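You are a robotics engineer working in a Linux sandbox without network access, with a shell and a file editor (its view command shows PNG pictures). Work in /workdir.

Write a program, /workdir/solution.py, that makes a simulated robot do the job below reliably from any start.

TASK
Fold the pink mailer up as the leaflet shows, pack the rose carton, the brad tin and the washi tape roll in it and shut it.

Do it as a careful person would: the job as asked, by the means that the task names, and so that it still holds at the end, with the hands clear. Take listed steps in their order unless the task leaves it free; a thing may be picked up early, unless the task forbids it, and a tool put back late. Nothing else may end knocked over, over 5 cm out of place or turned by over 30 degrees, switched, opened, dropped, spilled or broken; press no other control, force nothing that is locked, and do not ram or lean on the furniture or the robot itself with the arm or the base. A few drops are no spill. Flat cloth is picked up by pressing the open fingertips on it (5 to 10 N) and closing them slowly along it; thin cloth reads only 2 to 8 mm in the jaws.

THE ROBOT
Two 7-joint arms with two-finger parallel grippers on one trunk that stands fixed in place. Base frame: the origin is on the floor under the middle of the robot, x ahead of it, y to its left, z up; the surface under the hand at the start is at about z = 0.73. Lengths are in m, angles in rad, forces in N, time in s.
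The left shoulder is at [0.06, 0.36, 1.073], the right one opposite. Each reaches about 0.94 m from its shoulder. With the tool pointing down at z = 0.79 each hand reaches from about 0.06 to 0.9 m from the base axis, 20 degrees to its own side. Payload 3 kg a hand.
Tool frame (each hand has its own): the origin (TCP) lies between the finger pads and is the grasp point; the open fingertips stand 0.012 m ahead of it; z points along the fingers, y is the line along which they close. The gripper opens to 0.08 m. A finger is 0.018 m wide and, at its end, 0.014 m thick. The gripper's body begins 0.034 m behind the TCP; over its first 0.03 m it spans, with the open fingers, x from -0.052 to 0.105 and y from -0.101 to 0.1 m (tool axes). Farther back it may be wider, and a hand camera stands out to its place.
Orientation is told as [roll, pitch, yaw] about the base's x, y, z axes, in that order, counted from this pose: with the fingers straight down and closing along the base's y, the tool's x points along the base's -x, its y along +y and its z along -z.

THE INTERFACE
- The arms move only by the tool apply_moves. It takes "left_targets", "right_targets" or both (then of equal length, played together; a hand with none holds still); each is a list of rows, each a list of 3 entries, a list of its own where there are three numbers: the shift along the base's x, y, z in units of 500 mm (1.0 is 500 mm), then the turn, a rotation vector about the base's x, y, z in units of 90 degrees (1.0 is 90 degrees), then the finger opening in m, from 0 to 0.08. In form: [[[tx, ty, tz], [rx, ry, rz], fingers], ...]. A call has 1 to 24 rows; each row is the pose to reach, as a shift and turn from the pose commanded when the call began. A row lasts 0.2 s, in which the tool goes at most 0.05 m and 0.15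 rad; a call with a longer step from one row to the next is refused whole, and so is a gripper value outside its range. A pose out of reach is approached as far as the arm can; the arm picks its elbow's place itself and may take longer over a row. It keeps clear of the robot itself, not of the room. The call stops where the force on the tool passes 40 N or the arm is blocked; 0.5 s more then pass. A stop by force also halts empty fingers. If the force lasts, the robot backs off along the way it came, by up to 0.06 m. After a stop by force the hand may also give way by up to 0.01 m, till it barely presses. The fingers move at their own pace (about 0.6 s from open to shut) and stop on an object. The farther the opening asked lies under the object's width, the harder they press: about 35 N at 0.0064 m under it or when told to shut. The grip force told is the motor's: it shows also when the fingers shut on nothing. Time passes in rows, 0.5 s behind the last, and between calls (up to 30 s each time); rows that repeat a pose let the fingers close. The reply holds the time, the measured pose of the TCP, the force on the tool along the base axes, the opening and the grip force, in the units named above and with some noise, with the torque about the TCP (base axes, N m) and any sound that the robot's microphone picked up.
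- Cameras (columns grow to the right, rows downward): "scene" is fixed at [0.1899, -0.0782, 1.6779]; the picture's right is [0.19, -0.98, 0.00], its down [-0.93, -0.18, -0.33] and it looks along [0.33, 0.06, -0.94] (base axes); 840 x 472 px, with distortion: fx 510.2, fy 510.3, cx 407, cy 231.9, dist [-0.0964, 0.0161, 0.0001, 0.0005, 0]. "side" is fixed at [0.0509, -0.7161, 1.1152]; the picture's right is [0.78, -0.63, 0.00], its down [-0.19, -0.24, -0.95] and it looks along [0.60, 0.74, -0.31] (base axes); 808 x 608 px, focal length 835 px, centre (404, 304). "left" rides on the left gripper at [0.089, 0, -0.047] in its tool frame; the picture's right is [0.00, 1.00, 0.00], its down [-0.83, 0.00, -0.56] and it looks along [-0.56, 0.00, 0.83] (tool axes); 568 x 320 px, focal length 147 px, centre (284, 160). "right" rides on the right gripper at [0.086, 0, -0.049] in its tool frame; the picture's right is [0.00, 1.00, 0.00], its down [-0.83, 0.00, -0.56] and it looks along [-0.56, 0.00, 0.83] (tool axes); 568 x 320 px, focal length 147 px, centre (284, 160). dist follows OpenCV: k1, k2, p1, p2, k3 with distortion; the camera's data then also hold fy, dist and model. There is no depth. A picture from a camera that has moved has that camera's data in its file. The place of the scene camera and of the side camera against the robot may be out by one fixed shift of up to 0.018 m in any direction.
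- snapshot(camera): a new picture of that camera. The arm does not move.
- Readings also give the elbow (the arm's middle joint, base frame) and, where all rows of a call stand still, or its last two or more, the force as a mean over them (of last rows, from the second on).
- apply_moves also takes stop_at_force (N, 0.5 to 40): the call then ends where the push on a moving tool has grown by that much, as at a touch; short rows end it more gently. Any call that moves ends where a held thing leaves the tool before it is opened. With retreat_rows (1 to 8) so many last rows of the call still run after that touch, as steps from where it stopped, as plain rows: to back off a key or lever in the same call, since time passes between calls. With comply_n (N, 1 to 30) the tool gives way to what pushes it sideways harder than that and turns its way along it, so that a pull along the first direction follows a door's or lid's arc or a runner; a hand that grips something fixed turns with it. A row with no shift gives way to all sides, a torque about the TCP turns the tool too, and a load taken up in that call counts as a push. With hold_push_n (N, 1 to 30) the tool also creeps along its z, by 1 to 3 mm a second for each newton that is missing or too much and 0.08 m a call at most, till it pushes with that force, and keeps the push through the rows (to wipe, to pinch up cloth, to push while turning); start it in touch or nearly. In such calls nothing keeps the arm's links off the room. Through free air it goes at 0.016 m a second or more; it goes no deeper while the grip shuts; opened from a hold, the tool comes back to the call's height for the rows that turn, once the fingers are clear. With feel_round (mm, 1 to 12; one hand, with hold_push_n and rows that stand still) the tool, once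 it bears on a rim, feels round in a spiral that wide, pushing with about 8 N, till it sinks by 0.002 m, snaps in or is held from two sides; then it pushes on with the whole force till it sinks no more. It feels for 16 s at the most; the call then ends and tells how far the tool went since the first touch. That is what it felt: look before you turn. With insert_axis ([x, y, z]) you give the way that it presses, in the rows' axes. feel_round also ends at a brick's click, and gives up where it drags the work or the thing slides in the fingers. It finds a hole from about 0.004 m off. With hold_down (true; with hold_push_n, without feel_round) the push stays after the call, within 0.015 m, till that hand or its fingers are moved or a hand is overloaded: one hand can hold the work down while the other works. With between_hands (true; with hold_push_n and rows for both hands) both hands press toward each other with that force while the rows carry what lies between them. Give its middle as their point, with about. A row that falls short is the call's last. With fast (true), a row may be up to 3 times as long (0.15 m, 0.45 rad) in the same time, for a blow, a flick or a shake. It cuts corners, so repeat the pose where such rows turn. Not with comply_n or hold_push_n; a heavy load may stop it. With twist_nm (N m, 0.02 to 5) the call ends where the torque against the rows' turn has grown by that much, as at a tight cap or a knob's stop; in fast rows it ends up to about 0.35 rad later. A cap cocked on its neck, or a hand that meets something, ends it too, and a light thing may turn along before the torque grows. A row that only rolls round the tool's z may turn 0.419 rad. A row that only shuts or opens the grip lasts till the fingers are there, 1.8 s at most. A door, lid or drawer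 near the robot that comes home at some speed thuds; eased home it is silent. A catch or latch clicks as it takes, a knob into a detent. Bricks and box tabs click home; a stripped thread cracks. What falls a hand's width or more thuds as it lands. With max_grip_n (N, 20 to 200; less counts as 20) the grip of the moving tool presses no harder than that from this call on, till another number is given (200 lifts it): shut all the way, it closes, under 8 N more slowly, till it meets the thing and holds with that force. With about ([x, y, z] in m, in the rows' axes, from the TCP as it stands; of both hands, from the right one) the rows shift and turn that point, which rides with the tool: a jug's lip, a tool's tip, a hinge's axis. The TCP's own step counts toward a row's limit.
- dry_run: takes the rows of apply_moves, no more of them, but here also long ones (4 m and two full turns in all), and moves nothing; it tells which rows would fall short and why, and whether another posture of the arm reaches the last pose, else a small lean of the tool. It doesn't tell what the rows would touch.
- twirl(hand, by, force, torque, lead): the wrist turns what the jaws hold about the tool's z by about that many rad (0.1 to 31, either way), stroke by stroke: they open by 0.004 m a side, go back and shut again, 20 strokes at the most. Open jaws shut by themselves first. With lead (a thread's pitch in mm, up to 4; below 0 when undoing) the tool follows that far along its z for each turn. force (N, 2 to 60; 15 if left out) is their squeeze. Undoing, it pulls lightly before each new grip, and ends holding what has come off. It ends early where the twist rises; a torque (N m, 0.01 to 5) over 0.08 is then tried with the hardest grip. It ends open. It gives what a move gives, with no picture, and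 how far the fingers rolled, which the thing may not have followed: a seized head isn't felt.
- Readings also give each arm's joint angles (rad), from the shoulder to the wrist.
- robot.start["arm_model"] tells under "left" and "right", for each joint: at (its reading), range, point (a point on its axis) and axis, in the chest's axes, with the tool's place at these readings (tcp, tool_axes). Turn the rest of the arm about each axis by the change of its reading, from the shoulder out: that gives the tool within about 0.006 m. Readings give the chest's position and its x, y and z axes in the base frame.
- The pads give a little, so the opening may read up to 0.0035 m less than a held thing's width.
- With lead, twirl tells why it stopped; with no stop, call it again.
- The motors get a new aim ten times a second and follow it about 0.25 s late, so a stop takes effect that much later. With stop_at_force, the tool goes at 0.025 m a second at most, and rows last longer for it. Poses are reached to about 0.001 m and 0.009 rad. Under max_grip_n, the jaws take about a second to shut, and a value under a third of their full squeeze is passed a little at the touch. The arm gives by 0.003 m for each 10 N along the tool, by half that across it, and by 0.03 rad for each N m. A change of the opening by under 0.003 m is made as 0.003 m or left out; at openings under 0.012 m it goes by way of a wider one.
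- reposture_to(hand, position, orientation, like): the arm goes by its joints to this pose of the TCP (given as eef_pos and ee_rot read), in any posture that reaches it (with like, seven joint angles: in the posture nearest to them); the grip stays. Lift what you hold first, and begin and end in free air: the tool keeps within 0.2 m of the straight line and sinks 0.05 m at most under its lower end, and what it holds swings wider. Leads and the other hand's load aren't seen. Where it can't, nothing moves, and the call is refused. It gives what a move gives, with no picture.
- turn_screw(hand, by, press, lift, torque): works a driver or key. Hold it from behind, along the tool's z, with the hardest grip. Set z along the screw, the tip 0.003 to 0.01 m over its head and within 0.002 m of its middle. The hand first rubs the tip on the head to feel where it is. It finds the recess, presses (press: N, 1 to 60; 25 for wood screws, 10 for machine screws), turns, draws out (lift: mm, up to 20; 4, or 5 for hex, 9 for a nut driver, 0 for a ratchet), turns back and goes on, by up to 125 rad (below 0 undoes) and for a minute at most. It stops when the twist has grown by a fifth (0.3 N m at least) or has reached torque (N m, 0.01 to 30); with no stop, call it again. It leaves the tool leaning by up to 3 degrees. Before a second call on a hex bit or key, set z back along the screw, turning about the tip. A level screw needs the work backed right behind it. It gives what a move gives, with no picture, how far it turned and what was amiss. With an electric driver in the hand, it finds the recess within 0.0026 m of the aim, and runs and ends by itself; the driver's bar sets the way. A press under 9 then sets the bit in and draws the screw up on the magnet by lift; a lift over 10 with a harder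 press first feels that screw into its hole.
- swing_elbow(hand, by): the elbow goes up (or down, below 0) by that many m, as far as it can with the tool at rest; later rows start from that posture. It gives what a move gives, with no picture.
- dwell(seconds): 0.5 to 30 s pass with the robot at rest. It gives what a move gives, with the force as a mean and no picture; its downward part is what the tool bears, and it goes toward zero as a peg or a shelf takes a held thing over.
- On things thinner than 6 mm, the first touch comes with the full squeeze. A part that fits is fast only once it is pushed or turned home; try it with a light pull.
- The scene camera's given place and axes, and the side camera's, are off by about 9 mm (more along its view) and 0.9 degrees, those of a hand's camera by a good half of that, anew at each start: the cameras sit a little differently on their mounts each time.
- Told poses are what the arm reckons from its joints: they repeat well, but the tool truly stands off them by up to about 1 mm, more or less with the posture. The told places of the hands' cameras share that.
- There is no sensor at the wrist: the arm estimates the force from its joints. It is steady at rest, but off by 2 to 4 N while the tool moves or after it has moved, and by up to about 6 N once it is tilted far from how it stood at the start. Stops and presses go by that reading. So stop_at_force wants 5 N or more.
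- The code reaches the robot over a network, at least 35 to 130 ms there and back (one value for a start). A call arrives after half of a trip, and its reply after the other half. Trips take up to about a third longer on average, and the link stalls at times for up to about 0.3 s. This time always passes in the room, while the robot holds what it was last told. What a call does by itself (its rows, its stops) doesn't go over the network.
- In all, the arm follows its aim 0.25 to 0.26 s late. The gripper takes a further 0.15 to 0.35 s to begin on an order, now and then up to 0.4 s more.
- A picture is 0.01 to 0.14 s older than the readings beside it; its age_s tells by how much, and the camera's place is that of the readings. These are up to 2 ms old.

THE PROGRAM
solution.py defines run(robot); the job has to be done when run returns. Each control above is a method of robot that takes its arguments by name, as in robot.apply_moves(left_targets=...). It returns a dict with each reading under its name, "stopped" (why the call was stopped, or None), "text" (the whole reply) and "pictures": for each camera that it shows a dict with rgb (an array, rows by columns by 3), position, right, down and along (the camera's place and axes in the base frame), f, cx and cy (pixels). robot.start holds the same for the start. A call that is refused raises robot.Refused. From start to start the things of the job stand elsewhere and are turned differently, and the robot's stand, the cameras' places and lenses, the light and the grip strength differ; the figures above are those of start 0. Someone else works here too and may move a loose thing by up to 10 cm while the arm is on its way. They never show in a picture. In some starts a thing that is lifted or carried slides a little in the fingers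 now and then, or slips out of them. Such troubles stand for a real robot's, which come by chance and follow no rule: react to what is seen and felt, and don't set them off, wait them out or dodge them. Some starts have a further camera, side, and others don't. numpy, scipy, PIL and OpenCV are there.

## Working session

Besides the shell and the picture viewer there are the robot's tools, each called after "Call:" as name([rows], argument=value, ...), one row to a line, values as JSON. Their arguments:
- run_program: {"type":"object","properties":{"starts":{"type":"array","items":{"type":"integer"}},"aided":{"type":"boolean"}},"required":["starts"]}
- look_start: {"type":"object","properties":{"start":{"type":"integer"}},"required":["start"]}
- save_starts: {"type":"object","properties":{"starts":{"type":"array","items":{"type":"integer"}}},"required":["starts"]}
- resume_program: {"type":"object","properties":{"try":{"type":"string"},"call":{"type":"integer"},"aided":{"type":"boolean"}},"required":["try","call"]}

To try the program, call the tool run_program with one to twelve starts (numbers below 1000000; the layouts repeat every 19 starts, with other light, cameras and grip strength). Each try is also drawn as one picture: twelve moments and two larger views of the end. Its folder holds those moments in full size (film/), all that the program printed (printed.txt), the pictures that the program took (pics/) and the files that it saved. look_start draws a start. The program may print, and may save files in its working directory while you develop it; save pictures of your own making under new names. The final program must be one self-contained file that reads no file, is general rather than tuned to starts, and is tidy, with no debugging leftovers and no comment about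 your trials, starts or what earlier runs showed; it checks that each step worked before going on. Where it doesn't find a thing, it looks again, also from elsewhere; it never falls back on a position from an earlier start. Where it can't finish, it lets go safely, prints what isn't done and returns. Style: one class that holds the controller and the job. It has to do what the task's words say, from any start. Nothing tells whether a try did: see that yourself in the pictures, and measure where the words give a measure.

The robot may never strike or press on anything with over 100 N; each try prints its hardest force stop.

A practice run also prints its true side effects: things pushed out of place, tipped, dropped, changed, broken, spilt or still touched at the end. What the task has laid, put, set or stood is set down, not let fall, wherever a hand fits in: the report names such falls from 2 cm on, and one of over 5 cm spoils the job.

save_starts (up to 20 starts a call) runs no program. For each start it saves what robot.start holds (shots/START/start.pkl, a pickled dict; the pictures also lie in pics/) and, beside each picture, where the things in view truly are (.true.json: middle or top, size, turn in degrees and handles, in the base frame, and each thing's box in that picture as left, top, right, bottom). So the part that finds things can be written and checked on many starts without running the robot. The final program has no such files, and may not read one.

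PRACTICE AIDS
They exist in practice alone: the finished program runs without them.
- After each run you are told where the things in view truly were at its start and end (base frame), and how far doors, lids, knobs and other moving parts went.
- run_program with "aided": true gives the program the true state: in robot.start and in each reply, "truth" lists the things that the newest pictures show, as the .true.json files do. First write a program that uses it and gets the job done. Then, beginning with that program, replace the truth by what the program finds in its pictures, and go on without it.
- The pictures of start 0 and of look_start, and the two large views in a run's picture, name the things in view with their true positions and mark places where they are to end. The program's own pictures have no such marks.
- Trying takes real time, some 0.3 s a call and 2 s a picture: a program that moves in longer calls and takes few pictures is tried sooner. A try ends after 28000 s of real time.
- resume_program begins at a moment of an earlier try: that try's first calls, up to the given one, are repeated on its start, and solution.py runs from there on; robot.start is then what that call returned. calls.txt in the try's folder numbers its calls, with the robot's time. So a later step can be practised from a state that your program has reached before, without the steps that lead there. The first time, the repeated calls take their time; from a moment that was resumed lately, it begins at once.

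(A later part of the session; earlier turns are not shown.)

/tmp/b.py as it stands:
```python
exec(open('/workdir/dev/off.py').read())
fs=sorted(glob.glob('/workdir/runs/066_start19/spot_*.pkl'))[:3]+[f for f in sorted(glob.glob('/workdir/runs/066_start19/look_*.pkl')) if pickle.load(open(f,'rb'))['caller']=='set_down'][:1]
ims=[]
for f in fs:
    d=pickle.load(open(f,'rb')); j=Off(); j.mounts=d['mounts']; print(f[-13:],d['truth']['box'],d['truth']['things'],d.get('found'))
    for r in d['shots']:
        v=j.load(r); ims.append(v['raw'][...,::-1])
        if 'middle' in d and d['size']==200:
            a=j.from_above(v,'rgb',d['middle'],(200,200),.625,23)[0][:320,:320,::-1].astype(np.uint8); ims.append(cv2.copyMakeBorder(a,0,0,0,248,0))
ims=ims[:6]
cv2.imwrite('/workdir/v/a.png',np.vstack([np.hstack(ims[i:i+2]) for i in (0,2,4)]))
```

```bash
cd /workdir; cat src/5_fold.py
```

```text
    # ------------------------------------------------------------------ moves that several steps share

    def stand_back(self, *hands):
        """Take free hands up and out to where their cameras see the whole mailer."""
        low = {hand: self.aim[hand] for hand in hands if self.aim[hand][0][2] < 160}
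        if low:
            self.move({hand: [shifted(pose, x=max(380 - pose[0][0], 0), z=165 - pose[0][2])]
                       for hand, pose in low.items()}, leeway=100)
        for hand in hands:
            self.swing_to(hand, self.vantage(hand, (max(self.box[0], 400), self.box[1])), 40)

    def pin_down(self, hand, pose, newtons, side=1):
        """Set the fingertips down at a pose and press."""
        unloaded = self.force(hand)[2]
        self.go(hand, settling(pose, newtons / 10), side, step=30)
        if not self.press_down(hand, unloaded + newtons, 10):
            raise RuntimeError('the fingertips found nothing to press on')

    def feel_table(self, poses):
        """Touch down at world poses beside the blank. Tells for each hand how much higher than reckoned it lands."""
        self.move({hand: settling(pose, 1.2) for hand, pose in poses.items()}, step=30)
        heights = {hand: self.measured(hand)[0][2] - pose[0][2] for hand, pose in poses.items()}
        if max(heights.values()) > 2.4:
            raise RuntimeError('a fingertip came down on something')
        return {hand: max(height, .2) for hand, height in heights.items()}

    def meet_edge(self, hand, pose, way):
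        """Creep along the table against the card's edge, expected at a pose, and correct the box's place by it."""
        way = rz(self.box[2]) @ way
        goal = self.world(pose)
        self.move({hand: [shifted(goal, *(-distance * way)) for distance in (7, 5, 4)]}, step=2)
        if not self.creep(hand, .5 * way, 7 - self.force(hand) @ way, 24):
            raise RuntimeError('the finger did not meet the edge of the card')
        self.box[:2] += (self.aim[hand][0] - goal[0])[:2]

    def let_up(self, hand):
        if self.pressing == hand:
            self.pressing = None
            self.relax(hand)
        self.lift(hand, 18, step=4)

    def pinch(self, hand, pose, side=1):
        """Close the jaws on card in steps, and make sure that it is between them."""
        self.go(hand, jaws(pose, *np.arange(pose[2] - 13, 5, -13), 0, 0, 0), side)
        if not 1.5 < self.measured(hand)[2] < 6:
            raise RuntimeError('the jaws did not close on the card')

    @staticmethod
    def front_grip(angle, opening=0):
        """The grip near the front wall's end that leaves the box's right side free."""
        return on_panel('front', {'front': angle}, (-55, -94.5, CARD / 2)), rx(90 - angle) @ ry(-28) @ DOWN, opening

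    def move_holder(self, poses, **options):
        self.move({SIDES[-self.holder]: [self.world(pose, self.holder, self.grip_box) for pose in poses]}, **options)

    def lean_front(self, angle):
        self.move_holder([self.front_grip(a) for a in sweep(self.grip_angle, angle, 4)])
        self.folds['front'] = self.grip_angle = angle

    def hold_front(self, side):
        """Take the front wall with the hand that does not work on this side."""
        hand = SIDES[-side]
        if self.holder == side and self.measured(hand)[2] > 1.5:
            return
        if self.holder:
            self.stand_back(self.release_front())
        above = drawn_back(self.front_grip(min(self.folds['front'], 77), 40), 70)
        self.swing_to(hand, self.world(shifted(above, z=20), side), 55)
        self.look('front')
        entry, grip = self.front_grip(min(self.folds['front'], 78), 40), self.front_grip(self.folds['front'], 40)
        self.go(hand, [drawn_back(entry, 70), entry, grip], side, step=25)
        self.pinch(hand, grip, side)
        self.holder, self.grip_box, self.grip_angle = side, self.box.copy(), self.folds['front']

    def release_front(self):
        """Let go of the front wall where it will rest, and tell which hand is free now."""
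        if not any(self.latched(side) for side in SIDES):
            self.lean_front(80)
        grip = self.front_grip(self.grip_angle, 30)
        self.move_holder([grip] * 3 + [shifted(grip, y=-15, z=55), (vec(-130, -60, 190), DOWN, 30)], step=30)
        hand, self.holder = SIDES[-self.holder], None
        return hand

    def carry(self, spot, yaw=-90):
        """Slide the mailer by its front wall to a spot, the free hand keeping it in view."""
        start, held, worker = self.box.copy(), self.grip_box.copy(), SIDES[self.holder]
        way = vec(*(spot - start[:2]), wrap(yaw - start[2]))
        if np.abs(way).max() > 4:
            paths = {hand: [] for hand in HANDS}
            for share in sweep(0, 1, 1 / max(np.hypot(*way[:2]) / 25, abs(way[2]) / 5)):
                self.box = start + share * way
                self.grip_box = self.box + rz(share * way[2]) @ (held - start)
                paths[SIDES[-self.holder]].append(self.world(self.front_grip(self.grip_angle), self.holder, self.grip_box))
                paths[worker].append(self.vantage(worker, self.box))
            self.move(paths)
        self.move_holder([shifted(self.front_grip(self.grip_angle), z=-3)], step=2)
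        self.look()
        if self.measured(SIDES[-self.holder])[2] < 1.5:
            raise RuntimeError('the front wall slipped out of the jaws')

    def present(self, side, angle, room):
        """Hold the mailer, its front wall at this angle, where a hand has so much room beside this side."""
        self.hold_front(side)
        self.lean_front(angle)
        other = 215 if self.folds[f'{SIDES[-side]} outer'] < 30 else 200
        left, right = (other, room) if side > 0 else (room, other)
        self.carry(self.free_spot((495, -60), 75, 110, left, right, nearest=490))

    # ------------------------------------------------------------------ folding

    def blank_spot(self):
        return vec(*self.free_spot((485, -60), 95, 230, 190, 375), self.box[2] + wrap(-150 - self.box[2]) - 30)

    def blank_in_place(self):
        return np.all(np.abs(self.box - self.blank_spot()) < (15, 10, 7))

    def turn_blank(self):
        """Set a fingertip of each hand in a corner of the blank and slide it round, till its lid lies to the right."""
        def in_corner(side, gap, height, share=0):
            point = 134 + gap, ends[side] * (63 + gap), table[hands[side]] + height
            return self.world(touching(point, rz(180) @ DOWN, (0, 0, 12), 0), side, self.box + share * (goal - self.box))

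        def drive(*stops, **options):
            self.move({hand: [in_corner(side, *stop) for stop in stops] for side, hand in hands.items()}, **options)

        way = self.blank_spot() - self.box
        way /= np.ceil(max(abs(way[2]), 1) / 80)
        goal = self.box + way
        halfway = goal[2] - way[2] / 2
        hands = {side: SIDES[side if sin(halfway) < 0 else -side] for side in SIDES}
        ends = {side: -np.sign((way @ rz(halfway))[1] + side * 134 * np.radians(way[2])) for side in SIDES}
        table = dict.fromkeys(HANDS, 0)
        self.stand_back(*HANDS)
        drive((9, 75), leeway=60)
        self.look()
        table = self.feel_table({hand: in_corner(side, 9, 0) for side, hand in hands.items()})
        drive((9, 1.3), (4, 1.3), *[(1.5, 1.3, share) for share in [0] + sweep(0, 1, .05)], step=9, turn_step=4)
        drive((5, 5, 1), (7, 30, 1), step=20)
        self.box = goal
        self.stand_back(*HANDS)
        self.look(stray=32)

    def raise_front(self):
        """Lift the front wall's edge by friction, get a finger behind it and bend it well past upright."""
        def by_edge(out, up):
            return touching((45, -51.5 - out, up), rx(-1) @ rz(180) @ DOWN, (0, -29, 12), 30)

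        def by_face(out, up, tilt=0):
            return touching((35, -51.5 - out, up), rx(tilt) @ rz(90) @ DOWN, (-9, 0, 12), 30)

        def pushing(angle):
            tilt = interp(angle, (25, 60, 90, 140), (0, 15, 22, 22))
            return by_face(*chain_end([52.5], [angle], tilt, interp(angle, (15, 65, 140), (9, 10, 7))), tilt)

        def hold():
            return touching((-15, 29, CARD), rx(-17) @ rz(-90) @ DOWN, (8, 0, 11.5), 80)

        self.swing_to('left', self.world(by_edge(90, 130)), 35)
        self.swing_to('right', self.world(shifted(hold(), y=30, z=120)))
        self.look('front')
        self.pin_down('right', hold(), 17)
        if self.folds['front'] < 12:
            self.go('left', [by_edge(70, 120)])
            low = self.feel_table({'left': self.world(by_edge(59, 0))})['left'] + .3
            self.meet_edge('left', by_edge(50.5, low), vec(0, 1, 0))
            arc = [by_edge(*chain_end([50.5], [angle], 0)) for angle in sweep(0, 52, 3)]
            self.go('left', arc + [by_edge(48, 47), by_edge(70, 50)])
        self.go('left', [by_face(75, 50), by_face(62, 20)])
        self.go('left', [by_face(58, 5), pushing(15)], step=4)
        self.go('left', [pushing(angle) for angle in sweep(15, 153, 4) + [153] * 3 + sweep(153, 60, 8)] + [by_face(50, 130)])
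        self.let_up('right')
        self.folds.update({'front': 77, 'left front ear': -10, 'right front ear': -10})
        self.stand_back(*HANDS)
        self.look('front')

    def raise_back(self):
        """Prop the lid up from its far end, then take it by a wing and bend the back wall well past upright."""
        def by_edge(out, up):
            return touching((20, 51.5 + out, up), DOWN, (0, -14, 12), 0)

        def by_face(out, up, tilt=0):
            return touching((20, 51.5 + out, up), rx(-tilt) @ rz(-90) @ DOWN, (-9, 0, 12), 20)

        def propping(angle):
            lid, tilt = interp(angle, (0, 10, 20, 40, 70), (6, 16, 25, 38, 54)), interp(angle, (0, 12), (0, 28))
            return by_face(*chain_end(LID_CHAIN, (angle, lid, lid / 4), tilt, interp(angle, (0, 20), (14, 16)),
                                      interp(angle, (0, 10, 25), (2, 1, 0))), tilt)

        def by_wing(back, lid, opening=0, taut=0):
            axes, shift = panel_frames({'back': back, 'lid': lid})['lid']
            return axes @ vec(-93, 170 + taut, CARD / 2) + shift, axes @ rz(35) @ rx(90) @ rz(180), opening

        def hauling(angle):
            trailing = interp(angle, (back, max(back + 1, 70), 90, 145), (lid + 3, min(lid, 10), -10, -100))
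            return by_wing(angle, trailing, 0, interp(angle, (45, 65, 100, 125), (0, 3.5, 3.5, 0)))

        hold = touching((25, -27, CARD), rx(17) @ rz(90) @ DOWN, (8, 0, 11.5), 80)
        self.swing_to('right', self.world(by_edge(205, 170)))
        self.swing_to('left', self.world(shifted(hold, y=-30, z=130)))
        self.look()
        self.pin_down('left', hold, 17)
        if on_panel('tuck', self.folds, (0, 250, 0))[2] < 9:
            low = self.feel_table({'right': self.world(by_edge(205, 0))})['right'] + .3
            self.meet_edge('right', by_edge(196.6, low), vec(0, -1, 0))
            self.go('right', [by_edge(*chain_end(LID_CHAIN, (a, 1.15 * a, .35 * a), 0, 0, interp(a, (10, 22), (2, 5))))
                              for a in sweep(0, 12, 1) + sweep(12, 22, 2) + sweep(22, 5, 3)])
            self.go('right', [by_edge(215, 35), by_edge(215, 150)], step=20)
            self.folds['lid'] = 8
            self.move({'right': [self.vantage('right', self.world((vec(0, 70, 0), DOWN, 0))[0])]})
            self.look('lid')
            if on_panel('tuck', self.folds, (0, 250, 0))[2] < 9:
                raise RuntimeError('the end of the lid did not come up')
        if self.folds['back'] < 20 or self.folds['back'] + self.folds['lid'] < 35:
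            self.go('right', [by_face(215, 150), by_face(207, 25)])
            self.go('right', [by_face(205, 6), by_face(204, 2.5), by_face(196.5, 2.5)], step=4)
            self.go('right', [propping(angle) for angle in sweep(0, 12, 1) + sweep(12, 65, 2)])
            self.go('right', [by_face(40, 182, 28), by_face(110, 190, 28)], step=30)
            self.folds.update(back=31, lid=18)
        back, lid = self.folds['back'], self.folds['lid']
        self.swing_to('right', self.world(shifted(drawn_back(by_wing(back, lid + 8, 80), 90), z=20)))
        self.go('right', [drawn_back(by_wing(back, lid + 5, 80), 50), by_wing(back, lid + 3, 80)], step=20)
        self.pinch('right', by_wing(back, lid + 3, 80))
        self.go('right', [hauling(a) for a in sweep(back, 145, 3) + [145] * 2]
                + [by_wing(145, a) for a in sweep(-100, -70, 6)])
        self.let_up('left')
        self.go('left', [shifted(hold, y=-10, z=45), shifted(hold, y=-130, z=110)])
        self.go('right', [by_wing(a, -70) for a in sweep(145, 164, 3) + [164] * 3])
        self.go('right', [by_wing(a, interp(a, (83, 164), (-40, -70))) for a in sweep(164, 83, 5)])
        self.go('right', jaws(by_wing(83, -40), 50, 50, 50) + [drawn_back(by_wing(83, -40, 50), 90)])
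        self.folds.update({'back': 79, 'lid': -46, 'left back ear': -14, 'right back ear': -14})
        self.lift('right', 50)
        self.stand_back(*HANDS)
        self.look('back', 'lid')

    def fold_ears(self, side):
        """Sweep this side's two ears in, well past square."""
        def bearing(axes, normal, half, reach):
            facing = np.clip(4 * normal @ axes, -1, 1)
            return 9 * facing[0], half + reach * facing[1], 12

        def at_back(angle, gap=0):
            wall = interp(angle, (-20, 20, 90, 160), (self.folds['back'], 87, 86, 84))
            frame, shift = panel_frames({'back': wall, 'right back ear': angle})['right back ear']
            spot = vec(interp(angle, (0, 60), (116, 114)), interp(angle, (45, 110), (77.5, 70)), -gap)
            opening = interp(angle, (15, 45, 90), (60, 36, 24))
            axes = (ry(interp(angle, (45, 110), (0, 12))) @ rz(interp(angle, (15, 75, 135), (0, -75, -85)))
                    @ ry(interp(angle, (0, 30, 75, 110, 150), (30, 28, 12, 10, 16))) @ rz(180) @ DOWN)
            return touching(frame @ spot + shift, axes, bearing(axes, frame[:, 2], -opening / 2 - 7, 7), opening)

        def at_front(angle, gap=0):
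            frame, shift = panel_frames({'front': 88, 'right front ear': angle})['right front ear']
            axes = ry(interp(angle, (90, 160), (15, 22))) @ rz(100) @ DOWN
            return touching(frame @ vec(113, -77.5, -gap) + shift, axes, bearing(axes, frame[:, 2], 0, 14), 0)

        hand = SIDES[side]
        self.present(side, 88, 290)
        behind = at_back(-20, 12)
        self.swing_to(hand, self.world(shifted(behind, x=50, z=100), side), 40)
        self.go(hand, [shifted(behind, x=50, z=21), behind, at_back(-20)], side, step=15)
        self.go(hand, [at_back(angle) for angle in sweep(-20, 170, 6) + [170] * 3 + sweep(170, 75, 10)], side)
        self.go(hand, [shifted(at_back(75, 6), z=70), shifted(at_front(-20, 6), z=70), at_front(-20, 6)], side, step=25)
        self.go(hand, [at_front(angle) for angle in sweep(-20, 171, 6) + [171] * 3 + sweep(171, 75, 10)], side)
        self.folds.update({f'{hand} front ear': 86, f'{hand} back ear': 86, 'back': 76})
        self.stand_back(hand)
        self.look(f'{hand} front ear', f'{hand} back ear', 'back')

    def raise_side(self, side):
        """Tip the mailer a little, slip a slanting pad under this side and push its outer wall upright."""
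        def ramp(x, z):
            return touching((x, -20, z), ry(42) @ rz(90) @ DOWN, (0, -40, 12), 80)

        def pushing(angle):
            out, up = chain_end(SIDE_CHAIN, (angle, interp(angle, (7, 35), (8, 22)), 0), 42, interp(angle, (20, 50), (10, 16)))
            return ramp(83.2 + out, up)

        hand = SIDES[side]
        self.present(side, 88, 285 if side < 0 else 345)
        self.swing_to(hand, self.world(ramp(215, 110), side), 35)
        grip, pivot = self.front_grip(88), vec(-83.2, 0, 0)
        self.move_holder([(pivot + ry(-7) @ (grip[0] - pivot), ry(-7) @ grip[1], 0)], turn_step=1.7)
        self.go(hand, [ramp(212, 40)], side, step=30)
        self.go(hand, [ramp(208, 18), ramp(185, 18)], side, step=8)
        self.move_holder([grip, shifted(grip, z=-4)], step=3, turn_step=1.7)
        self.go(hand, [pushing(angle) for angle in sweep(7, 91, 4) + [80, 65, 50, 40]], side)
        self.go(hand, [shifted(pushing(40), x=50), shifted(pushing(40), x=105, z=10)], side)
        self.move_holder([grip])
        self.folds[f'{hand} outer'] = 44
        self.stand_back(hand)
        self.look(f'{hand} outer', f'{hand} top')

    def square_walls(self, side):
        """Press the fingertips on the corners of the far ears and draw both walls upright by them."""
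        def corner(angle):
            return 51.5 + 51 * cos(angle) - 22 * sin(angle), CARD / 2 + 51 * sin(angle) + 22 * cos(angle)

        def drawing(share, down):
            front, back = (corner(interp(share, (0, .65), (min(self.folds[name], 84), 90))) for name in ('front', 'back'))
            point = -81, (back[0] - front[0]) / 2, (front[1] + back[1]) / 2 - down
            return touching(point, ry(-20) @ DOWN, (0, 0, 12), min(80, front[0] + back[0] - 7) - max(0, share - .65) * 36)

        hand = self.release_front()
        self.swing_to(hand, self.world(drawing(0, -80), side))
        self.look('front', 'back', stray=0)
        self.pin_down(hand, drawing(0, 0), 18, side)
        down = self.world(drawing(0, 0), side)[0][2] - self.aim[hand][0][2]
        self.go(hand, [drawing(share, down) for share in sweep(0, 1, .07)], side)
        self.move({hand: jaws(self.aim[hand], self.measured(hand)[2] + 6.5) * 7}, hold_push_n=15, hold_down=True)
        self.pressing = hand

    def spread_walls(self, side):
        """Open the fingers between the front and the back wall, so that neither leans in under the side's top."""
        def between(height, opening):
            return touching((-60, 0, height), ry(-20) @ DOWN, (0, 0, 12), opening)

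        hand = SIDES[-side]
        self.let_up(hand)
        self.go(hand, [between(72, 56), between(44, 56)], side, step=10)
        self.go(hand, jaws(between(44, 56), 64, 70, 75, 75), side)

    def roll_side_in(self, side):
        """Roll this side's inner wall over the ears, between the two fingers, till its tab sits in the floor."""
        def straddling(x, z, tilt, opening, reach=0):
            return touching((x, -15, z), ry(tilt) @ rz(90) @ DOWN, (0, opening / 2 + reach, 12), opening)

        def lifting(angle, gap=0):
            bend, tilt = interp(angle, (25, 45, 80, 90), (10, 14, 50, 82)), interp(angle, (25, 60), (22, 36))
            out, up = chain_end(SIDE_CHAIN, (angle, .75 * bend, .25 * bend), tilt, 10)
            return straddling(83.2 + out + gap, up, tilt, interp(angle, (25, 60), (20, 52)), 14)

        def tucking(heading):
            clearing = np.degrees(np.arccos(np.clip(
                (54 * cos(270 - heading) + 1.5 * sin(270 - heading) - 51.6) / 6.8, -1, 1)))
            top = min(interp(heading, (180, 228), (66, 98)), clearing)
            out, up = chain_end((53, 6.8, 39), (90, top, heading - 90 - top))
            tilt = interp(heading, (180, 215, 248), (36, 18, 0))
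            return straddling(83.2 + out, up, tilt, (1.5 - out) / cos(tilt))

        def seat():
            """Press with the palm. The jaws only guide the wall: if they gripped it, they would bear the push."""
            for _ in range(26):
                push = self.force(hand)[2] - unloaded
                if push > (14 if self.clicked else 19):
                    break
                if not self.clicked and (self.measured(hand)[2] > 11.2 or self.reading[f'{hand}_grasp_force'] > 10):
                    self.lift(hand, max(push, 0) / 3)
                    self.move({hand: jaws(self.aim[hand], 15, 15, 10.4, 10.4, 10.4)})
                else:
                    self.lift(hand, -2 if push < 8 else -1)
            self.lift(hand, 4, step=3)

        hand, first, again = SIDES[side], not self.latched(-side), side in self.curled
        self.present(side, 88, 285 if side < 0 else 345)
        if again:
            if first:
                self.square_walls(side)
            self.swing_to(hand, self.world(shifted(tucking(176), x=60, z=100), side), 35)
            self.go(hand, [shifted(tucking(176), x=x, z=z) for x, z in ((55, 10), (30, 10), (10, 6))], side, step=15)
        else:
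            self.swing_to(hand, self.world(shifted(lifting(30, 20), z=60), side), 35)
            self.go(hand, [lifting(30, 20)] + [lifting(angle) for angle in [30] + sweep(30, 90, 4.5)], side)
        self.go(hand, [tucking(heading) for heading in (176, 178, 180, 180)], side, step=10)
        if first and not again:
            self.folds.update({f'{hand} outer': 91, f'{hand} top': 68, f'{hand} inner': 20,
                               f'{hand} front ear': 95, f'{hand} back ear': 95})
            self.square_walls(side)
        unloaded, self.clicked = self.force(hand)[2], False
        self.go(hand, [tucking(heading) for heading in sweep(180, 248, 4) + sweep(248, 270, 2) + [270] * 2], side)
        self.curled.add(side)
        self.folds.update({f'{hand} outer': 50, f'{hand} top': 54, f'{hand} inner': 62})
        seat()
        if first and not self.clicked:
            self.spread_walls(side)
            seat()
        self.lift(hand, 6, step=3)
        self.move({hand: jaws(self.aim[hand], 22, 30, 30 if self.clicked else 55)})
        self.lift(hand, 60, step=20)
        if first:
            self.let_up(SIDES[-side])
            self.stand_back(SIDES[-side])
        else:
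            self.move_holder([self.front_grip(self.grip_angle)])
        if not self.clicked:
            raise RuntimeError('the tab did not click home')
        self.locked.add(side)
        self.folds.update({name: 90 for name in self.folds if name.startswith(hand) and 'wing' not in name})
        self.folds.update({'front': 89, 'back': 88})
        self.stand_back(hand)
        self.look('lid')
```

```bash
cd /workdir; cat src/6_shut.py src/7_run.py; cat dev/b.py dev/hook.py dev/sub.py
```

```text
    # ------------------------------------------------------------------ packing

    def in_box(self, place):
        return (rz(-self.box[2]) @ (vec(*place[:2], 0) - vec(*self.box[:2], 0)))[:2]

    def inside(self, place):
        return bool(np.all(np.abs(self.in_box(place)) < (66, 42)))

    def overlook(self, place, height, size):
        """Look for the things from nearly straight above a place."""
        eye = place[0], place[1] + .3 * height, height
        self.swing_to('left', touching(eye, rz(-90) @ DOWN, (89, 0, -47), 80), 35)
        self.spot_things(place, size)

    def find_thing(self, name):
        """Look for a thing on the board, in the mailer and all round it, unless it has been seen lately."""
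        offsets = (0, 0), (0, 190), (130, 300), (-90, 300), (0, 430), (-110, 60), (0, -120)
        for place in ([] if self.board is None else [self.board]) + [self.box[:2] + offset for offset in offsets]:
            if name not in self.things:
                self.overlook(place, 300, 400)
        if name not in self.things:
            raise RuntimeError(f'the {name} was not found')

    def grasp_frame(self, name):
        """A frame at a thing, with its X along the line on which the fingers have room to come down and close."""
        def room(turn):
            fingers = [place[:2] + (rz(self.box[2] + turn) @ vec(way, 0, 0))[:2] for way in (-38, 38)]
            others = [other[:2] for key, other in self.things.items() if key != name]
            return min(5, *[np.linalg.norm(finger - other) - 38 for finger in fingers for other in others],
                       *[(np.abs(self.in_box(finger)) - (97, 67)).max() for finger in fingers])

        place = self.things[name]
        if name == 'rose carton':
            return vec(*place[:2], self.box[2] + wrap(place[2] + 135 - self.box[2], 180) - 45)
        return vec(*place[:2], self.box[2] + (0 if self.inside(place) else max((0, -45, 45, -80, -100), key=room)))

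    def holding(self, name, place, floor, opening=0):
        """The pose in which the hand holds a thing that stands at this place and height."""
        offset, tilt = STOWING[name]['grip']
        return touching((place[0], place[1] + offset, floor + 11.5), rx(tilt) @ rz(90) @ DOWN, (0, 0, 12), opening)

    def pick_up(self, name):
        """Take a thing lightly by its upper half, and tell the pose in which it was taken."""
        def above(height, room=18):
            pose = self.holding(name, (0, 0), self.things[name][3] + height, THINGS[name][1] + room)
            return self.world(pose, box=self.grasp_frame(name))

        within = self.inside(self.things[name])
        self.swing_to('left', above(90), 25)
        for _ in range(0 if within else 4):
            hover, expected = above(55), self.things.pop(name)
            self.move({'left': [hover]})
            self.spot_things(expected, 280)
            if name not in self.things:
                raise RuntimeError(f'the {name} is no longer where it was')
            if np.linalg.norm(above(55)[0] - hover[0]) < 15:
                break
        near, grasp = (above(height, 8 if within else 18) for height in (50 if within else 16, 0))
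        del self.things[name]
        self.move({'left': [near]}, step=25)
        if self.lower('left', grasp) > 3:
            raise RuntimeError(f'the fingers did not get down beside the {name}')
        self.move({'left': jaws(grasp, 0, 0)}, max_grip_n=20)
        if abs(self.measured('left')[2] - THINGS[name][1]) > 6:
            raise RuntimeError(f'the jaws did not close on the {name}')
        return jaws(grasp, 0)[0]

    def set_down(self, name, grasp):
        """Carry the thing low to the box, lift it over the wall into the free part, and slide it to its place."""
        over, goal = STOWING[name]['over'], STOWING[name]['goal']
        if self.in_box(grasp[0])[0] < -160:
            self.move({'left': [shifted(grasp, z=28), self.world(self.holding(name, (-150, over[1]), 34))]}, step=25)
        self.lift('left', 100 - self.aim['left'][0][2], step=25)
        self.go('left', [self.holding(name, over, 78)], step=25)
        self.look()
        self.go('left', [self.holding(name, over, floor) for floor in (78, 32)], step=20)
        high = self.lower('left', self.world(self.holding(name, over, 5)))
        if high > 9 or self.measured('left')[2] < 30:
            raise RuntimeError(f'the {name} did not get down into the box')
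        self.go('left', [self.holding(name, place, high + floor) for place, floor in ((over, 5.5), (goal, 5), (goal, 3.7))],
                step=4)

    def pack(self, name):
        """Put a thing into the box, and see that it is there."""
        def release(room):
            self.laden = False
            loose = jaws(self.aim['left'], THINGS[name][1] + room)[0]
            self.move({'left': [loose] * 3 + [shifted(loose, z=85)]}, step=20)

        self.find_thing(name)
        if self.packed(name):
            return
        grasp = self.pick_up(name)
        self.laden = True
        try:
            self.set_down(name, grasp)
        except RuntimeError:
            if self.measured('left')[2] > 30:
                self.lift('left', 100 - self.aim['left'][0][2], step=25)
                self.move({'left': [shifted(grasp, z=100 - grasp[0][2]), shifted(grasp, z=12)]}, step=25)
                self.lower('left', grasp)
                release(8)
            raise
        release(4)
        if name == 'rose carton':
            self.go('left', [self.holding(name, (22, 26), floor) for floor in (50, 3.5)], step=20)
            self.go('left', [self.holding(name, (-4.5, 26), 3.5)], step=5)
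            self.go('left', [self.holding(name, (6, 26), floor) for floor in (3.5, 90)], step=30)
        self.move({'left': [self.aim['left']]}, max_grip_n=200)
        self.overlook(self.box, 230, 200)

    def packed(self, name):
        """Whether a thing was seen in the box, at its place or where no grip could bring it nearer."""
        if name not in self.things or not self.inside(self.things[name]):
            return False
        place = self.in_box(self.things[name])
        return abs(place[0]) > 26 or name != 'rose carton' and np.linalg.norm(place - STOWING[name]['goal']) < 9

    # ------------------------------------------------------------------ shutting

    @staticmethod
    def on_lid(angle, pose):
        """A pose given from the middle of the lid's crease, with y along the lid and z off its inner face."""
        axes, shift = panel_frames({'back': 90.5, 'lid': angle - .5})['lid']
        return axes @ (pose[0] + vec(0, 104.4, CARD / 2)) + shift, axes @ pose[1], pose[2]

    def fold_flaps(self):
        """Crease the tuck so that it stays springy, and squeeze both wings flat so that they stay square."""
        def by_wing(angle, opening=0):
            return vec(72, 0, 0) + ry(-angle) @ vec(31, 62, 0), ry(-angle) @ rz(-58) @ rx(90), opening

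        def by_tuck(angle, opening=0):
            return vec(20, 99.6, 0) + rx(angle) @ vec(0, 38, 0), rx(angle + 90), opening

        def over_wing(x, z, opening):
            return touching((x, 62, z), rz(-66) @ rx(90), (-8.7, opening / 2, 11.7), opening)

        def at_edge(angle, gap=0):
            return over_wing(73.5 + 42 * cos(angle) + gap, 42 * sin(angle) - interp(angle, (47, 90), (5, 10)), 46)

        def go(side, lid, poses, **options):
            self.go(SIDES[side], [self.on_lid(lid, pose) for pose in poses], side, **options)

        def together(paths, **options):
            self.move({SIDES[side]: [self.world(self.on_lid(*pair), side) for pair in path]
                       for side, path in paths.items()}, **options)

        def take_wing(side, lid):
            grip = self.on_lid(lid, by_wing(wings[side], 50))
            self.swing_to(SIDES[side], self.world(drawn_back(grip, 70), side), 25)
            self.go(SIDES[side], [grip], side, step=20)
            self.pinch(SIDES[side], grip, side)

        def crease_tuck(side):
            go(-side, -15, [by_wing(wings[-side])])
            self.swing_to(SIDES[side], self.world(self.on_lid(-15, drawn_back(by_tuck(0, 40), 60)), side))
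            go(side, -15, [by_tuck(0, 40)], step=20)
            self.pinch(SIDES[side], self.on_lid(-15, by_tuck(0, 40)), side)
            bends = [(interp(a, (0, 84), (-15, -40)), a) for a in sweep(0, 84, 8) + [70, 56, 42]]
            together({-side: [(lid, by_wing(wings[-side])) for lid, _ in bends],
                      side: [(lid, by_tuck(a)) for lid, a in bends]})
            self.folds['tuck'], clear = 38, drawn_back(by_tuck(42, 25), 40)
            go(side, bends[-1][0], jaws(by_tuck(42), 15, 25, 25) + [clear, shifted(clear, x=100)], step=25)

        def flatten_wing(side):
            name, first = f'{SIDES[side]} wing', 35 if wings[side] < 75 else 88
            if wings[side] < 75:
                go(side, -35, [by_wing(a) for a in sweep(wings[side], 75, 9) + [62, 49, 36]] + jaws(by_wing(36), 15, 25, 25)
                   + [drawn_back(by_wing(36, 25), 36), at_edge(35, 22)], step=20)
                self.folds[name] = 35
            else:
                self.swing_to(SIDES[side], self.world(self.on_lid(-35, at_edge(first, 70)), side))
                go(side, -35, [at_edge(first, 22)], step=20)
            go(side, -35, [at_edge(first, 3)] + [at_edge(a) for a in [first] + sweep(first, 94, 7)], step=8)
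            squeeze = (62, 30, 40), (54, 26, 32), (46, 20, 24), (42, 14, 17), (42, 8, 10)
            go(side, -35, [over_wing(*place) for place in squeeze] + jaws(over_wing(42, 6.5, 8), 0, 0, 0), step=5)
            if self.measured(SIDES[side])[2] < 4.3 or self.measured(SIDES[-side])[2] < 1.5:
                raise RuntimeError(f'the {name} is not squeezed against the lid')
            self.folds[name] = 97

        wings = {side: self.folds[f'{hand} wing'] * (self.folds[f'{hand} wing'] > 12) for side, hand in SIDES.items()}
        keeper = -1 if wings[-1] < 75 else 1
        take_wing(keeper, max(self.folds['lid'], -40))
        if self.folds['tuck'] < 20:
            crease_tuck(-keeper)
        go(keeper, -35, [by_wing(wings[keeper])])
        if wings[-keeper] < 75:
            take_wing(-keeper, -35)
        flatten_wing(-keeper)
        flatten_wing(keeper)
        away = [(-35, over_wing(42, opening - 3, opening)) for opening in (20, 30, 42, 56)]
        away += [(-35, over_wing(100, 53, 56)), (-35, over_wing(160, 53, 56))]
        together(dict.fromkeys(SIDES, away), step=14)
        self.folds['lid'] = -35
        self.stand_back(*HANDS)
        self.look('lid', 'tuck', 'left wing', 'right wing')

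    def shut_lid(self):
        """With the box pinned, swing the lid over, pinch the tuck in behind the front wall and press the lid home."""
        def pin(height, x=79):
            return touching((x, -17, height), ry(78) @ DOWN, (-8.7, 0, 11.7), 38)

        def shoving(lid, along=0, gap=0, x=-45):
            axes = rx(90 + interp(lid, (-32, 0, 46), (-8, -38, -86)))
            return self.on_lid(lid, touching((x, along + interp(lid, (-32, 0), (94, 84)), -1.5 - gap), axes, (0, 14, 12), 0))

        def astride(lid, opening, slant, along=68):
            return self.on_lid(lid, touching((-45, along, -1.5), rx(90 + slant), (0, -opening / 2, 12), opening))

        def wedging(lid, tuck):
            span = vec(31.6 + 29 * cos(tuck) + 1.5 * sin(tuck), 29 * sin(tuck) - 1.5 * cos(tuck) + 1.5)
            return astride(lid, np.hypot(*span), -np.degrees(np.arctan2(*span)))

        lid = self.folds['lid']
        self.swing_to('right', self.world(shoving(lid, 8, 10, 170)))
        self.swing_to('left', self.world(pin(110, 140), -1), 40)
        self.look()
        self.pin_down('left', pin(56), 15, -1)
        self.go('right', [shoving(lid, 8, 10), shoving(lid, 0, 8)], step=30)
        self.go('right', [shoving(angle) for angle in [lid] + sweep(lid, 46, 5.3)])
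        self.go('right', [astride(46, 0, -92, 70), astride(46, 30, -94, 69), astride(46, 58, -92), astride(46, 60, -82),
                          wedging(46, 36)])
        self.go('right', [wedging(interp(tuck, (38, 116), (46, 54)), tuck) for tuck in [38] + sweep(38, 116, 5)])
        self.go('right', [wedging(angle, interp(angle, (65, 70), (116, 108))) for angle in sweep(54, 70, 1.8)])
        self.go('right', [astride(71, 44, -44), astride(72, 50, -56), astride(74, 50, -72), astride(75, 50, -84)])
        self.go('left', [pin(58)], -1, step=4)
        self.go('left', [pin(62, 110)], -1, step=10)
        self.go('right', [astride(76, 48, -96), astride(78, 30, -98), astride(80, 12, -96), astride(84, 12, -93),
                          shifted(astride(90, 12, -90), z=4)])
        self.press_down('right', self.force('right')[2] + 14, 20, step=2)
        self.lid_home = self.measured('right')[0][2] - self.world(astride(90, 12, -90))[0][2] < 2.5
        self.let_up('right')
        self.go('left', [pin(130, 160)], -1)
        self.folds.update({'lid': 90, 'tuck': 89})
        self.stand_back(*HANDS)
        self.look('lid')

    # ------------------------------------------------------------------ the job

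    def let_go(self):
        """Take the load off both hands, open them and draw them away from the mailer."""
        last = self.pressing or (self.holder and SIDES[-self.holder])
        self.holder, self.pressing, self.laden = None, None, False
        self.relax(*HANDS)
        for hand in sorted(HANDS, key=lambda hand: hand == last):
            pose = drawn_back(self.aim[hand], 3)[:2] + (min(self.measured(hand)[2] + 36, 80),)
            with suppress(RuntimeError):
                self.move({hand: [pose] * 4 + [drawn_back(pose, 50)]}, step=10, leeway=100, max_grip_n=200)

    def recover(self):
        self.let_go()
        self.stand_back(*HANDS)
        creased = {name for name, angle in self.folds.items() if abs(angle) > 3} | {'front', 'back', 'lid'}
        self.look(*(name for name in self.folds if name in creased and not self.fixed(name)), stray=32)

    def ensure(self, what, done, step, *arguments):
        """Repeat a step till the cameras show that it is done."""
        upset = False
        for _ in range(ATTEMPTS):
            try:
                if upset:
                    self.recover()
                    upset = False
                if not done():
                    step(*arguments)
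                if done():
                    return
            except RuntimeError as trouble:
                print(f'{what}: {trouble}')
                upset = True
        raise RuntimeError(f'could not {what}')

    def bent(self, least, *names):
        return lambda: all(self.folds[name] > least for name in names)

    def fold_box(self):
        self.ensure('turn the blank', self.blank_in_place, self.turn_blank)
        self.ensure('raise the front wall', self.bent(60, 'front'), self.raise_front)
        self.ensure('raise the back wall', self.bent(60, 'back'), self.raise_back)
        for side in (1, -1):
            ears = f'{SIDES[side]} front ear', f'{SIDES[side]} back ear'
            self.ensure(f'fold the {SIDES[side]} ears in', self.bent(55, *ears), self.fold_ears, side)
        for side in (-1, 1):
            self.ensure(f'raise the {SIDES[side]} wall', self.bent(30, f'{SIDES[side]} outer'), self.raise_side, side)
        for side in (1, -1):
            self.ensure(f'roll the {SIDES[side]} wall in', lambda: self.latched(side), self.roll_side_in, side)

    def fill_box(self):
        self.hold_front(-1)
        self.carry(self.free_spot((480, -60), 70, 185, 200, 260, nearest=465))
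        self.stand_back(self.release_front())
        for name in THINGS:
            self.ensure(f'pack the {name}', lambda: self.packed(name), self.pack, name)

    def shut_box(self):
        self.ensure('fold the flaps', self.bent(80, 'left wing', 'right wing'), self.fold_flaps)
        self.ensure('shut the lid', lambda: self.lid_home and self.folds['lid'] > 76, self.shut_lid)

    def run(self):
        try:
            self.find_blank()
            self.fold_box()
            self.fill_box()
            self.shut_box()
        except RuntimeError as trouble:
            print(f'Not done: {trouble}')
            self.let_go()
        else:
            print('The mailer is folded, packed and shut.')


def run(robot):
    MailerPacker(robot).run()
"""python3 dev/b.py [final | aided override norecover until=... state=GLOB[,GLOB] extra=FILE]"""
import sys, glob, base64, pickle, zlib, json, os
import numpy as np
src=''.join(open(f).read()+('\n' if i<6 else '') for i,f in enumerate(sorted(glob.glob('/workdir/src/[1-7]*.py'))))
src=src.replace('\n\n\n\nclass','\n\n\nclass').replace('\n\n\n    # ---','\n\n    # ---')
if sys.argv[1:]!=['final']:
    D={}
    for a in sys.argv[1:]:
        k,_,v=a.partition('='); D[k]=v or True
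    if 'state' in D:
        S=[]
        for g in D['state'].split(','):
            for f in sorted(glob.glob('/workdir/runs/'+g)):
                st=pickle.load(open(f,'rb')); d=os.path.dirname(f); n=d.split('start')[-1]
                if st.get('obstacles') is not None and len(st['obstacles'])==2: st['obstacles']=(st['obstacles'][0],st['obstacles'][1][0,0],0)
                key=json.load(open(sorted(glob.glob('/workdir/runs/*_start%s/pics/*_scene.json'%n))[0]))['position']
                print('resume at',f[14:]); S.append((key,base64.b64encode(zlib.compress(pickle.dumps(st))).decode()))
        D['state']=S
    src+='\n\nDEV = %r\n'%D+open('/workdir/dev/hook.py').read()
    if 'extra' in D: src+='\n'+open('/workdir/'+D['extra']).read()
open('/workdir/solution.py','w').write(src)
compile(src,'solution.py','exec')


# ====================================================================== DEV HOOK (not in the final program)
import pickle, time, base64, traceback, zlib
np.set_printoptions(precision=1, suppress=True, linewidth=220)
TN = {'front': 'front wall', 'back': 'back wall', 'lid': 'lid', 'tuck': 'tuck flap'}
for _h in HANDS:
    TN.update({f'{_h} front ear': f'{_h} front ear', f'{_h} back ear': f'{_h} back ear', f'{_h} wing': f'{_h} lid wing',
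               f'{_h} outer': f'{_h} outer wall', f'{_h} top': f'{_h} wall top', f'{_h} inner': f'{_h} inner wall'})
import builtins
_LOG = open('log.txt', 'w', buffering=1)
def print(*a): builtins.print(*a, file=_LOG)
def short(n): return ''.join(w[0].upper() for w in n.split()[:-1]) + n.split()[-1][:3]
def pack_shot(shot):
    d = dict(shot); d['rgb'] = cv2.imencode('.png', shot['rgb'])[1].tobytes(); return d
class Proxy:
    def __init__(s, r): s.r, s.n, s.start, s.Refused, s.T, s.t, s.peak = r, 0, r.start, r.Refused, {}, 0, 0
    def __getattr__(s, name):
        def call(**k):
            s.n += 1
            rep = getattr(s.r, name)(**k)
            if name == 'snapshot':
                s.shot = rep['pictures'][k['camera']]; t = rep.get('truth') or []
                if isinstance(t, dict): t = [x for v in t.values() for x in (v.get('things', []) if isinstance(v, dict) else v if isinstance(v, list) else [])]
                s.T.update({x['name']: x for x in t})
            else:
                s.t = rep.get('clock', s.t)
                where = ' '.join('%s:%d' % (f.name, f.lineno) for f in traceback.extract_stack()[-6:-1] if f.name not in ('move', 'go', 'ensure', 'run', 'call', 'lift'))
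                if rep['stopped']: print('   #%d STOP %s [%s]' % (s.n, rep['stopped'][:150], where))
                if 'heard' in rep['text']: print('   #%d %s' % (s.n, rep['text'][rep['text'].index('heard'):][:50].split('\n')[0]))
                f = [np.linalg.norm(rep[h + '_ft_force']) for h in HANDS]
                if DEV.get('heights') and min(rep[h + '_eef_pos'][2] for h in HANDS) < .747: print('   #%d z' % s.n, [round(rep[h + '_eef_pos'][2] * 1000 - 742, 1) for h in HANDS], [np.round(rep[h + '_ft_force']).tolist() for h in HANDS])
                if DEV.get('trace') and any(t in where for t in DEV['trace'].split(',')): print('   #%d' % s.n, where.split()[-1], ' '.join('%s z%.1f o%.1f g%.0f %s' % (h[0], rep[h + '_eef_pos'][2] * 1000 - 730, rep[h + '_opening'] * 1000, rep[h + '_grasp_force'], np.round(rep[h + '_ft_force']).astype(int)) for h in HANDS))
                for h in HANDS:
                    q = np.array(rep[h + '_joint angles']); lim = np.array(s.start['arm_model'][h]['range']) if 'arm_model' in s.start else None
                    m = np.minimum(q - lim[:, 0], lim[:, 1] - q) if lim is not None else [9]
                    if min(m) < .12: print('   #%d LIMIT %s j%d %.2f [%s]' % (s.n, h, np.argmin(m) + 1, min(m), where))
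                if max(f) > 26 or 'hold_push_n' in k: print('   #%d force %s [%s]' % (s.n, np.round(f), where))
            return rep
        return call
class Dev(MailerPacker):
    def __init__(s, robot):
        p = Proxy(robot)
        if DEV.get('state'):
            eye = (robot.start.get('pictures') or {}).get('scene'); extra = 0
            if eye is None: eye = robot.snapshot(camera='scene')['pictures']['scene']; extra = 1
            st = pickle.loads(zlib.decompress(base64.b64decode(min(DEV['state'], key=lambda k: np.linalg.norm(np.subtract(k[0], eye['position'])))[1]))); p.n = st.pop('call') + extra; s.skip = st.pop('what')
            if st['obstacles'] is not None:
                b, c, _ = st['obstacles']; st['obstacles'] = b, c + np.dstack([*np.meshgrid(5. * np.arange(b.shape[1]), 5. * np.arange(b.shape[0])), np.zeros(b.shape)])
            s.clicked = s.laden = s.lid_home = False; s.locked = set(); s.curled = set(); s.things = {}; s.__dict__.update(st); s.robot = p; s.pattern, s.rim = s.sample_pattern()
        else: super().__init__(p); s.skip = None
        s.shots = []
    def picture(s, camera):
        v = super().picture(camera); s.shots.append((camera, pack_shot(s.robot.shot), v['hands'])); v['shot'] = s.shots[-1]; return v
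    def truth(s, extra=('scene',)):
        if not DEV.get('aided'): return None
        for c in extra: s.robot.snapshot(camera=c)
        T = s.robot.T; b = T.get('pink mailer')
        box = None if b is None else vec(b['centre'][0] * 1000, b['centre'][1] * 1000, s.box[2] + wrap(b['yaw'] - s.box[2]) if s.box is not None else b['yaw'])
        return dict(box=box, tilt=b and b['tilt'], folds={k: T['pink mailer ' + n]['now'] for k, n in TN.items() if 'pink mailer ' + n in T},
                    things={n: vec(T[n]['centre'][0] * 1000, T[n]['centre'][1] * 1000, T[n]['yaw'], T[n]['centre'][2] * 1000 - 730, T[n]['tilt']) for n in THINGS if n in T})
    def dump(s, kind, **d): pickle.dump(dict(d, mounts=s.mounts, call=s.robot.n), open('%s_%04d.pkl' % (kind, s.robot.n), 'wb'))
    def peek(s, tag, *cams):
        s.robot.T = {}; t = s.truth(cams or ('scene', 'left', 'right'))
        if t: print('   peek', tag, '#%d' % s.robot.n, t['box'] - s.box, t['tilt'], ' '.join('%s %.*f' % (short(k), 1 if DEV.get('fine') else 0, v) for k, v in t['folds'].items() if abs(v) > 2 and re.search(DEV.get('only', ''), short(k))), s.force('left').round(), s.force('right').round(),
                    *(['%s z%.1f o%.1f g%.0f' % (h[0], s.measured(h)[0][2], s.measured(h)[2], s.reading[h + '_grasp_force']) for h in HANDS] if DEV.get('fine') else []))
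    def look(s, *loose, **k):
        s.robot.T = {}; s.shots = []; before = s.box.copy(), dict(s.folds); err = None; t0 = time.process_time()
        try: super().look(*loose, **k)
        except RuntimeError as e: err = e
        dt = time.process_time() - t0; t = s.truth(); caller = traceback.extract_stack()[-2].name
        s.dump('look', shots=s.shots, before=before, after=(s.box.copy(), dict(s.folds)), loose=loose, kw=k, truth=t, caller=caller)
        line = '  #%d t=%.0f %s %.1fs q=%.2f %s' % (s.robot.n, s.robot.t, caller, dt, s.quality, 'FAILED' if err else '')
        if t and t['box'] is not None:
            d = s.box - t['box']; bad = {n: s.folds[n] - v for n, v in t['folds'].items() if abs(s.folds[n] - v) > 4}
            print(line, t['box'], 'tilt %d' % t['tilt'] if t['tilt'] else '', 'moved', t['box'] - before[0], 'err', d, '|', ' '.join('%s %.0f' % (short(n), t['folds'][n]) for n in (loose if len(loose) < 9 else t['folds']) if n in t['folds']), '|', ' '.join('%s %.0f%+.0f' % (short(n), t['folds'][n], e) for n, e in bad.items()))
            if DEV.get('override') and (err or np.abs(d).max() > 3 or any(abs(e) > 7 for e in bad.values())):
                print('     OVERRIDE'); err = None; s.folds.update(t['folds'])
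                if np.abs(d).max() > 2: s.box = t['box']
        else: print(line, s.box, 'moved', s.box - before[0], ' '.join('%s %.0f' % (short(n), s.folds[n]) for n in loose))
        if err: raise err
    def go(s, *a, **k):
        super().go(*a, **k); f = traceback.extract_stack()[-2]
        if f.name in DEV.get('peek', '').split(','): s.peek('%s:%d' % (f.name, f.lineno))
    def fit_model(s, *a, **k): s.quality = super().fit_model(*a, **k); return s.quality
    def find_blank(s):
        if s.skip: return
        s.quality = 0; t0 = time.process_time()
        try: super().find_blank()
        finally:
            t = s.truth(); s.dump('find', shots=s.shots, box=s.box, truth=t)
            print('found', s.box, 'q=%.2f' % s.quality, '%.0fs' % (time.process_time() - t0), t and t['box'], {k: v.round(1).tolist() for k, v in s.mounts.items()}, s.board)
    def spot_things(s, middle, size):
        old = dict(s.things); s.shots = []; super().spot_things(middle, size); s.robot.T = {}; t = s.truth(('left', 'scene'))
        f = {n: v for n, v in s.things.items() if old.get(n) is not v}
        s.dump('spot', shots=s.shots, middle=middle, size=size, found=f, truth=t, box=s.box)
        near = {n: v for n, v in (t['things'] if t else {}).items() if np.abs(v[:2] - middle[:2]).max() < size / 2 - 20}
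        def err(n, v):
            e = v - t['things'][n][:4] + vec(0, 0, 0, THINGS[n][2] / 2); e[2] = wrap(e[2], 180) * ('carton' in n); return e.round(1).tolist()
        print('  #%d spot %d' % (s.robot.n, size), ' '.join('%s %s%s' % (n.split()[-1], 'err%s' % err(n, v) if t and n in t['things'] else v.round().tolist(), ' in%s' % s.in_box(v).round() if s.inside(v) else '') for n, v in f.items()), *(['MISSING', [n for n in near if n not in f]] if set(near) - set(f) else []))
    def ensure(s, what, done, step, *a):
        if s.skip and what != s.skip: return
        s.skip = None
        st = {k: v for k, v in s.__dict__.items() if k not in ('robot', 'pattern', 'rim', 'shots', 'skip')}
        st['reading'] = {k: v for k, v in st['reading'].items() if k not in ('pictures', 'truth')}
        pickle.dump(dict(st, call=s.robot.n, what=what), open('state_%04d_%s.pkl' % (s.robot.n, what.replace(' ', '_')), 'wb'))
        if DEV.get('until') == what: raise SystemExit
        print('== #%d t=%.0f %s' % (s.robot.n, s.robot.t, what)); super().ensure(what, done, step, *a)
    def recover(s):
        s.peek('trouble')
        if DEV.get('norecover'): raise SystemExit
        super().recover()
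def run(robot):
    try: Dev(robot).run()
    except SystemExit: print('dev end')
    except Exception: print(traceback.format_exc())
    builtins.print(open('log.txt').read().split('\n')[-2][:150])
def sub(f,a,b):
    import glob
    f=glob.glob('/workdir/src/%s*.py'%f)[0] if isinstance(f,int) else f
    s=open(f).read(); assert s.count(a)==1,(f,s.count(a),a); open(f,'w').write(s.replace(a,b))
```

Call:
resume_program(try="066_start19", call=395, aided=true)

```text
start 19: the program ran to its end; ended at 580 s after 22 calls; force stops 1, the hardest at 40 N; side effects: none; picture: runs/067_start19/film.png
truly, at the start (base frame, m): pink mailer middle [0.452, -0.186, 0.731], turned -123.0 degrees; rose carton middle [0.551, 0.249, 0.746], turned 22.0 degrees; pink mailer inside top [0.455, -0.188, 0.733], turned -123.0 degrees; brad tin middle [0.576, 0.162, 0.746], turned 16.0 degrees; washi tape roll middle [0.6, 0.075, 0.746], turned 16.0 degrees; pink mailer back wall middle [0.518, -0.228, 0.731], turned to -0.0 degrees (shut 90.0, open 0.0); pink mailer right back ear middle [0.461, -0.313, 0.731], turned to 0.0 degrees (shut 90.0, open 0.0); pink mailer lid middle [0.582, -0.269, 0.731], turned to -0.0 degrees (shut 90.0, open 0.0); pink mailer left back ear middle [0.571, -0.141, 0.731], turned to 0.0 degrees (shut 90.0, open 0.0); pink mailer right outer wall middle [0.392, -0.278, 0.731], turned to -0.0 degrees (shut 90.0, open 0.0); pink mailer right lid wing middle [0.533, -0.346, 0.731], turned to 0.0 degrees (shut 90.0, open 0.0); pink mailer left outer wall middle [0.511, -0.093, 0.731], turned to -0.0 degrees (shut 90.0, open 0.0); pink mailer front wall middle [0.386, -0.144, 0.731], turned to 0.0 degrees (shut 90.0, open 0.0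); small project board middle [0.576, 0.162, 0.733], turned 16.0 degrees; pink mailer left lid wing middle [0.631, -0.193, 0.731], turned to 0.0 degrees (shut 90.0, open 0.0); pink mailer right wall top middle [0.376, -0.303, 0.731], turned to -0.0 degrees (shut 90.0, open 0.0)
truly, at the end (base frame, m): pink mailer middle [0.428, -0.315, 0.732], turned -99.0 degrees; rose carton middle [0.498, -0.167, 0.76], turned -3.0 degrees; pink mailer inside top [0.432, -0.316, 0.733], turned -99.0 degrees; brad tin middle [0.576, 0.162, 0.746], turned 16.0 degrees; washi tape roll middle [0.6, 0.075, 0.746], turned 16.0 degrees; pink mailer left back ear middle [0.52, -0.226, 0.732], turned to 1.2 degrees (shut 90.0, open 0.0); pink mailer left wall top middle [0.45, -0.177, 0.737], turned to -0.7 degrees (shut 90.0, open 0.0); pink mailer left outer wall middle [0.445, -0.207, 0.734], turned to 5.4 degrees (shut 90.0, open 0.0); pink mailer left inner wall middle [0.454, -0.149, 0.739], turned to 0.1 degrees (shut 90.0, open 0.0); pink mailer left front ear middle [0.4, -0.222, 0.763], turned to 69.1 degrees (shut 90.0, open 0.0); pink mailer left lid wing middle [0.594, -0.249, 0.741], turned to 0.1 degrees (shut 90.0, open 0.0); pink mailer back wall middle [0.505, -0.328, 0.732], turned to 0.0 degrees (shut 90.0, open 0.0); pink mailer front wall middle [0.367, -0.306, 0.756], turned to 66.6 degrees (shut 90.0, open 0.0); pink mailer lid middle [0.58, -0.339, 0.741], turned to 10.9 degrees (shut 90.0, open 0.0); pink mailer right front ear middle [0.374, -0.391, 0.763], turned to 83.0 degrees (shut 90.0, open 0.0); pink mailer right back ear middle [0.488, -0.428, 0.732], turned to 1.2 degrees (shut 90.0, open 0.0)
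truly, parts that move: pink mailer back wall turns from 90 (shut) to 0 (open) degrees: -0 at the start, -0.2 to 10.8 on the way, 0 at the end; pink mailer right back ear turns from 90 (shut) to 0 (open) degrees: 0 at the start, 0 to 4.8 on the way, 1.2 at the end; pink mailer lid turns from 90 (shut) to 0 (open) degrees: -0 at the start, -0 to 14.3 on the way, 10.9 at the end; pink mailer left back ear turns from 90 (shut) to 0 (open) degrees: 0 at the start, 0 to 6.4 on the way, 1.2 at the end; pink mailer right outer wall turns from 90 (shut) to 0 (open) degrees: -0 at the start, -0.4 to 5.6 on the way, -0 at the end; pink mailer right lid wing turns from 90 (shut) to 0 (open) degrees: 0 at the start, 0 to 0.1 on the way, 0.1 at the end; pink mailer left outer wall turns from 90 (shut) to 0 (open) degrees: -0 at the start, -0 to 64.7 on the way, 5.4 at the end; pink mailer front wall turns from 90 (shut) to 0 (open) degrees: 0 at the start, 0 to 145.9 on the way, 66.6 at the end
slid [ 428. -329.  -99.] 0 [ 500. -169.    0.   15.    0.] [ 491.  -168.6   27.4] 38.699999999999996 [-1.3  0.9 -0.4] 19.5
released [ 428. -329.  -99.] 0 [ 499. -170.    0.   21.    4.] [ 491.7 -168.7  111.9] 43.5 [-0.8 -0.2 -0.2] 0.0
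down [ 428. -315.  -99.] 0 [ 499. -180.   -2.   31.   78.] [ 497.8 -217.2   35.8] 15.0 [ 0.1 -4.6 15.7] 0.1
pushed [ 428. -315.  -99.] 0 [ 499. -159.   -3.   30.   74.] [ 497.2 -187.4   27.5] 0.0 [ 0.2 -0.3  0.2] 9.7
up [ 428. -315.  -99.] 0 [ 498. -167.   -3.   30.   95.] [ 497.6 -197.2  113.3] 0.0 [-0.7 -0.1 -0.8] 9.7
```

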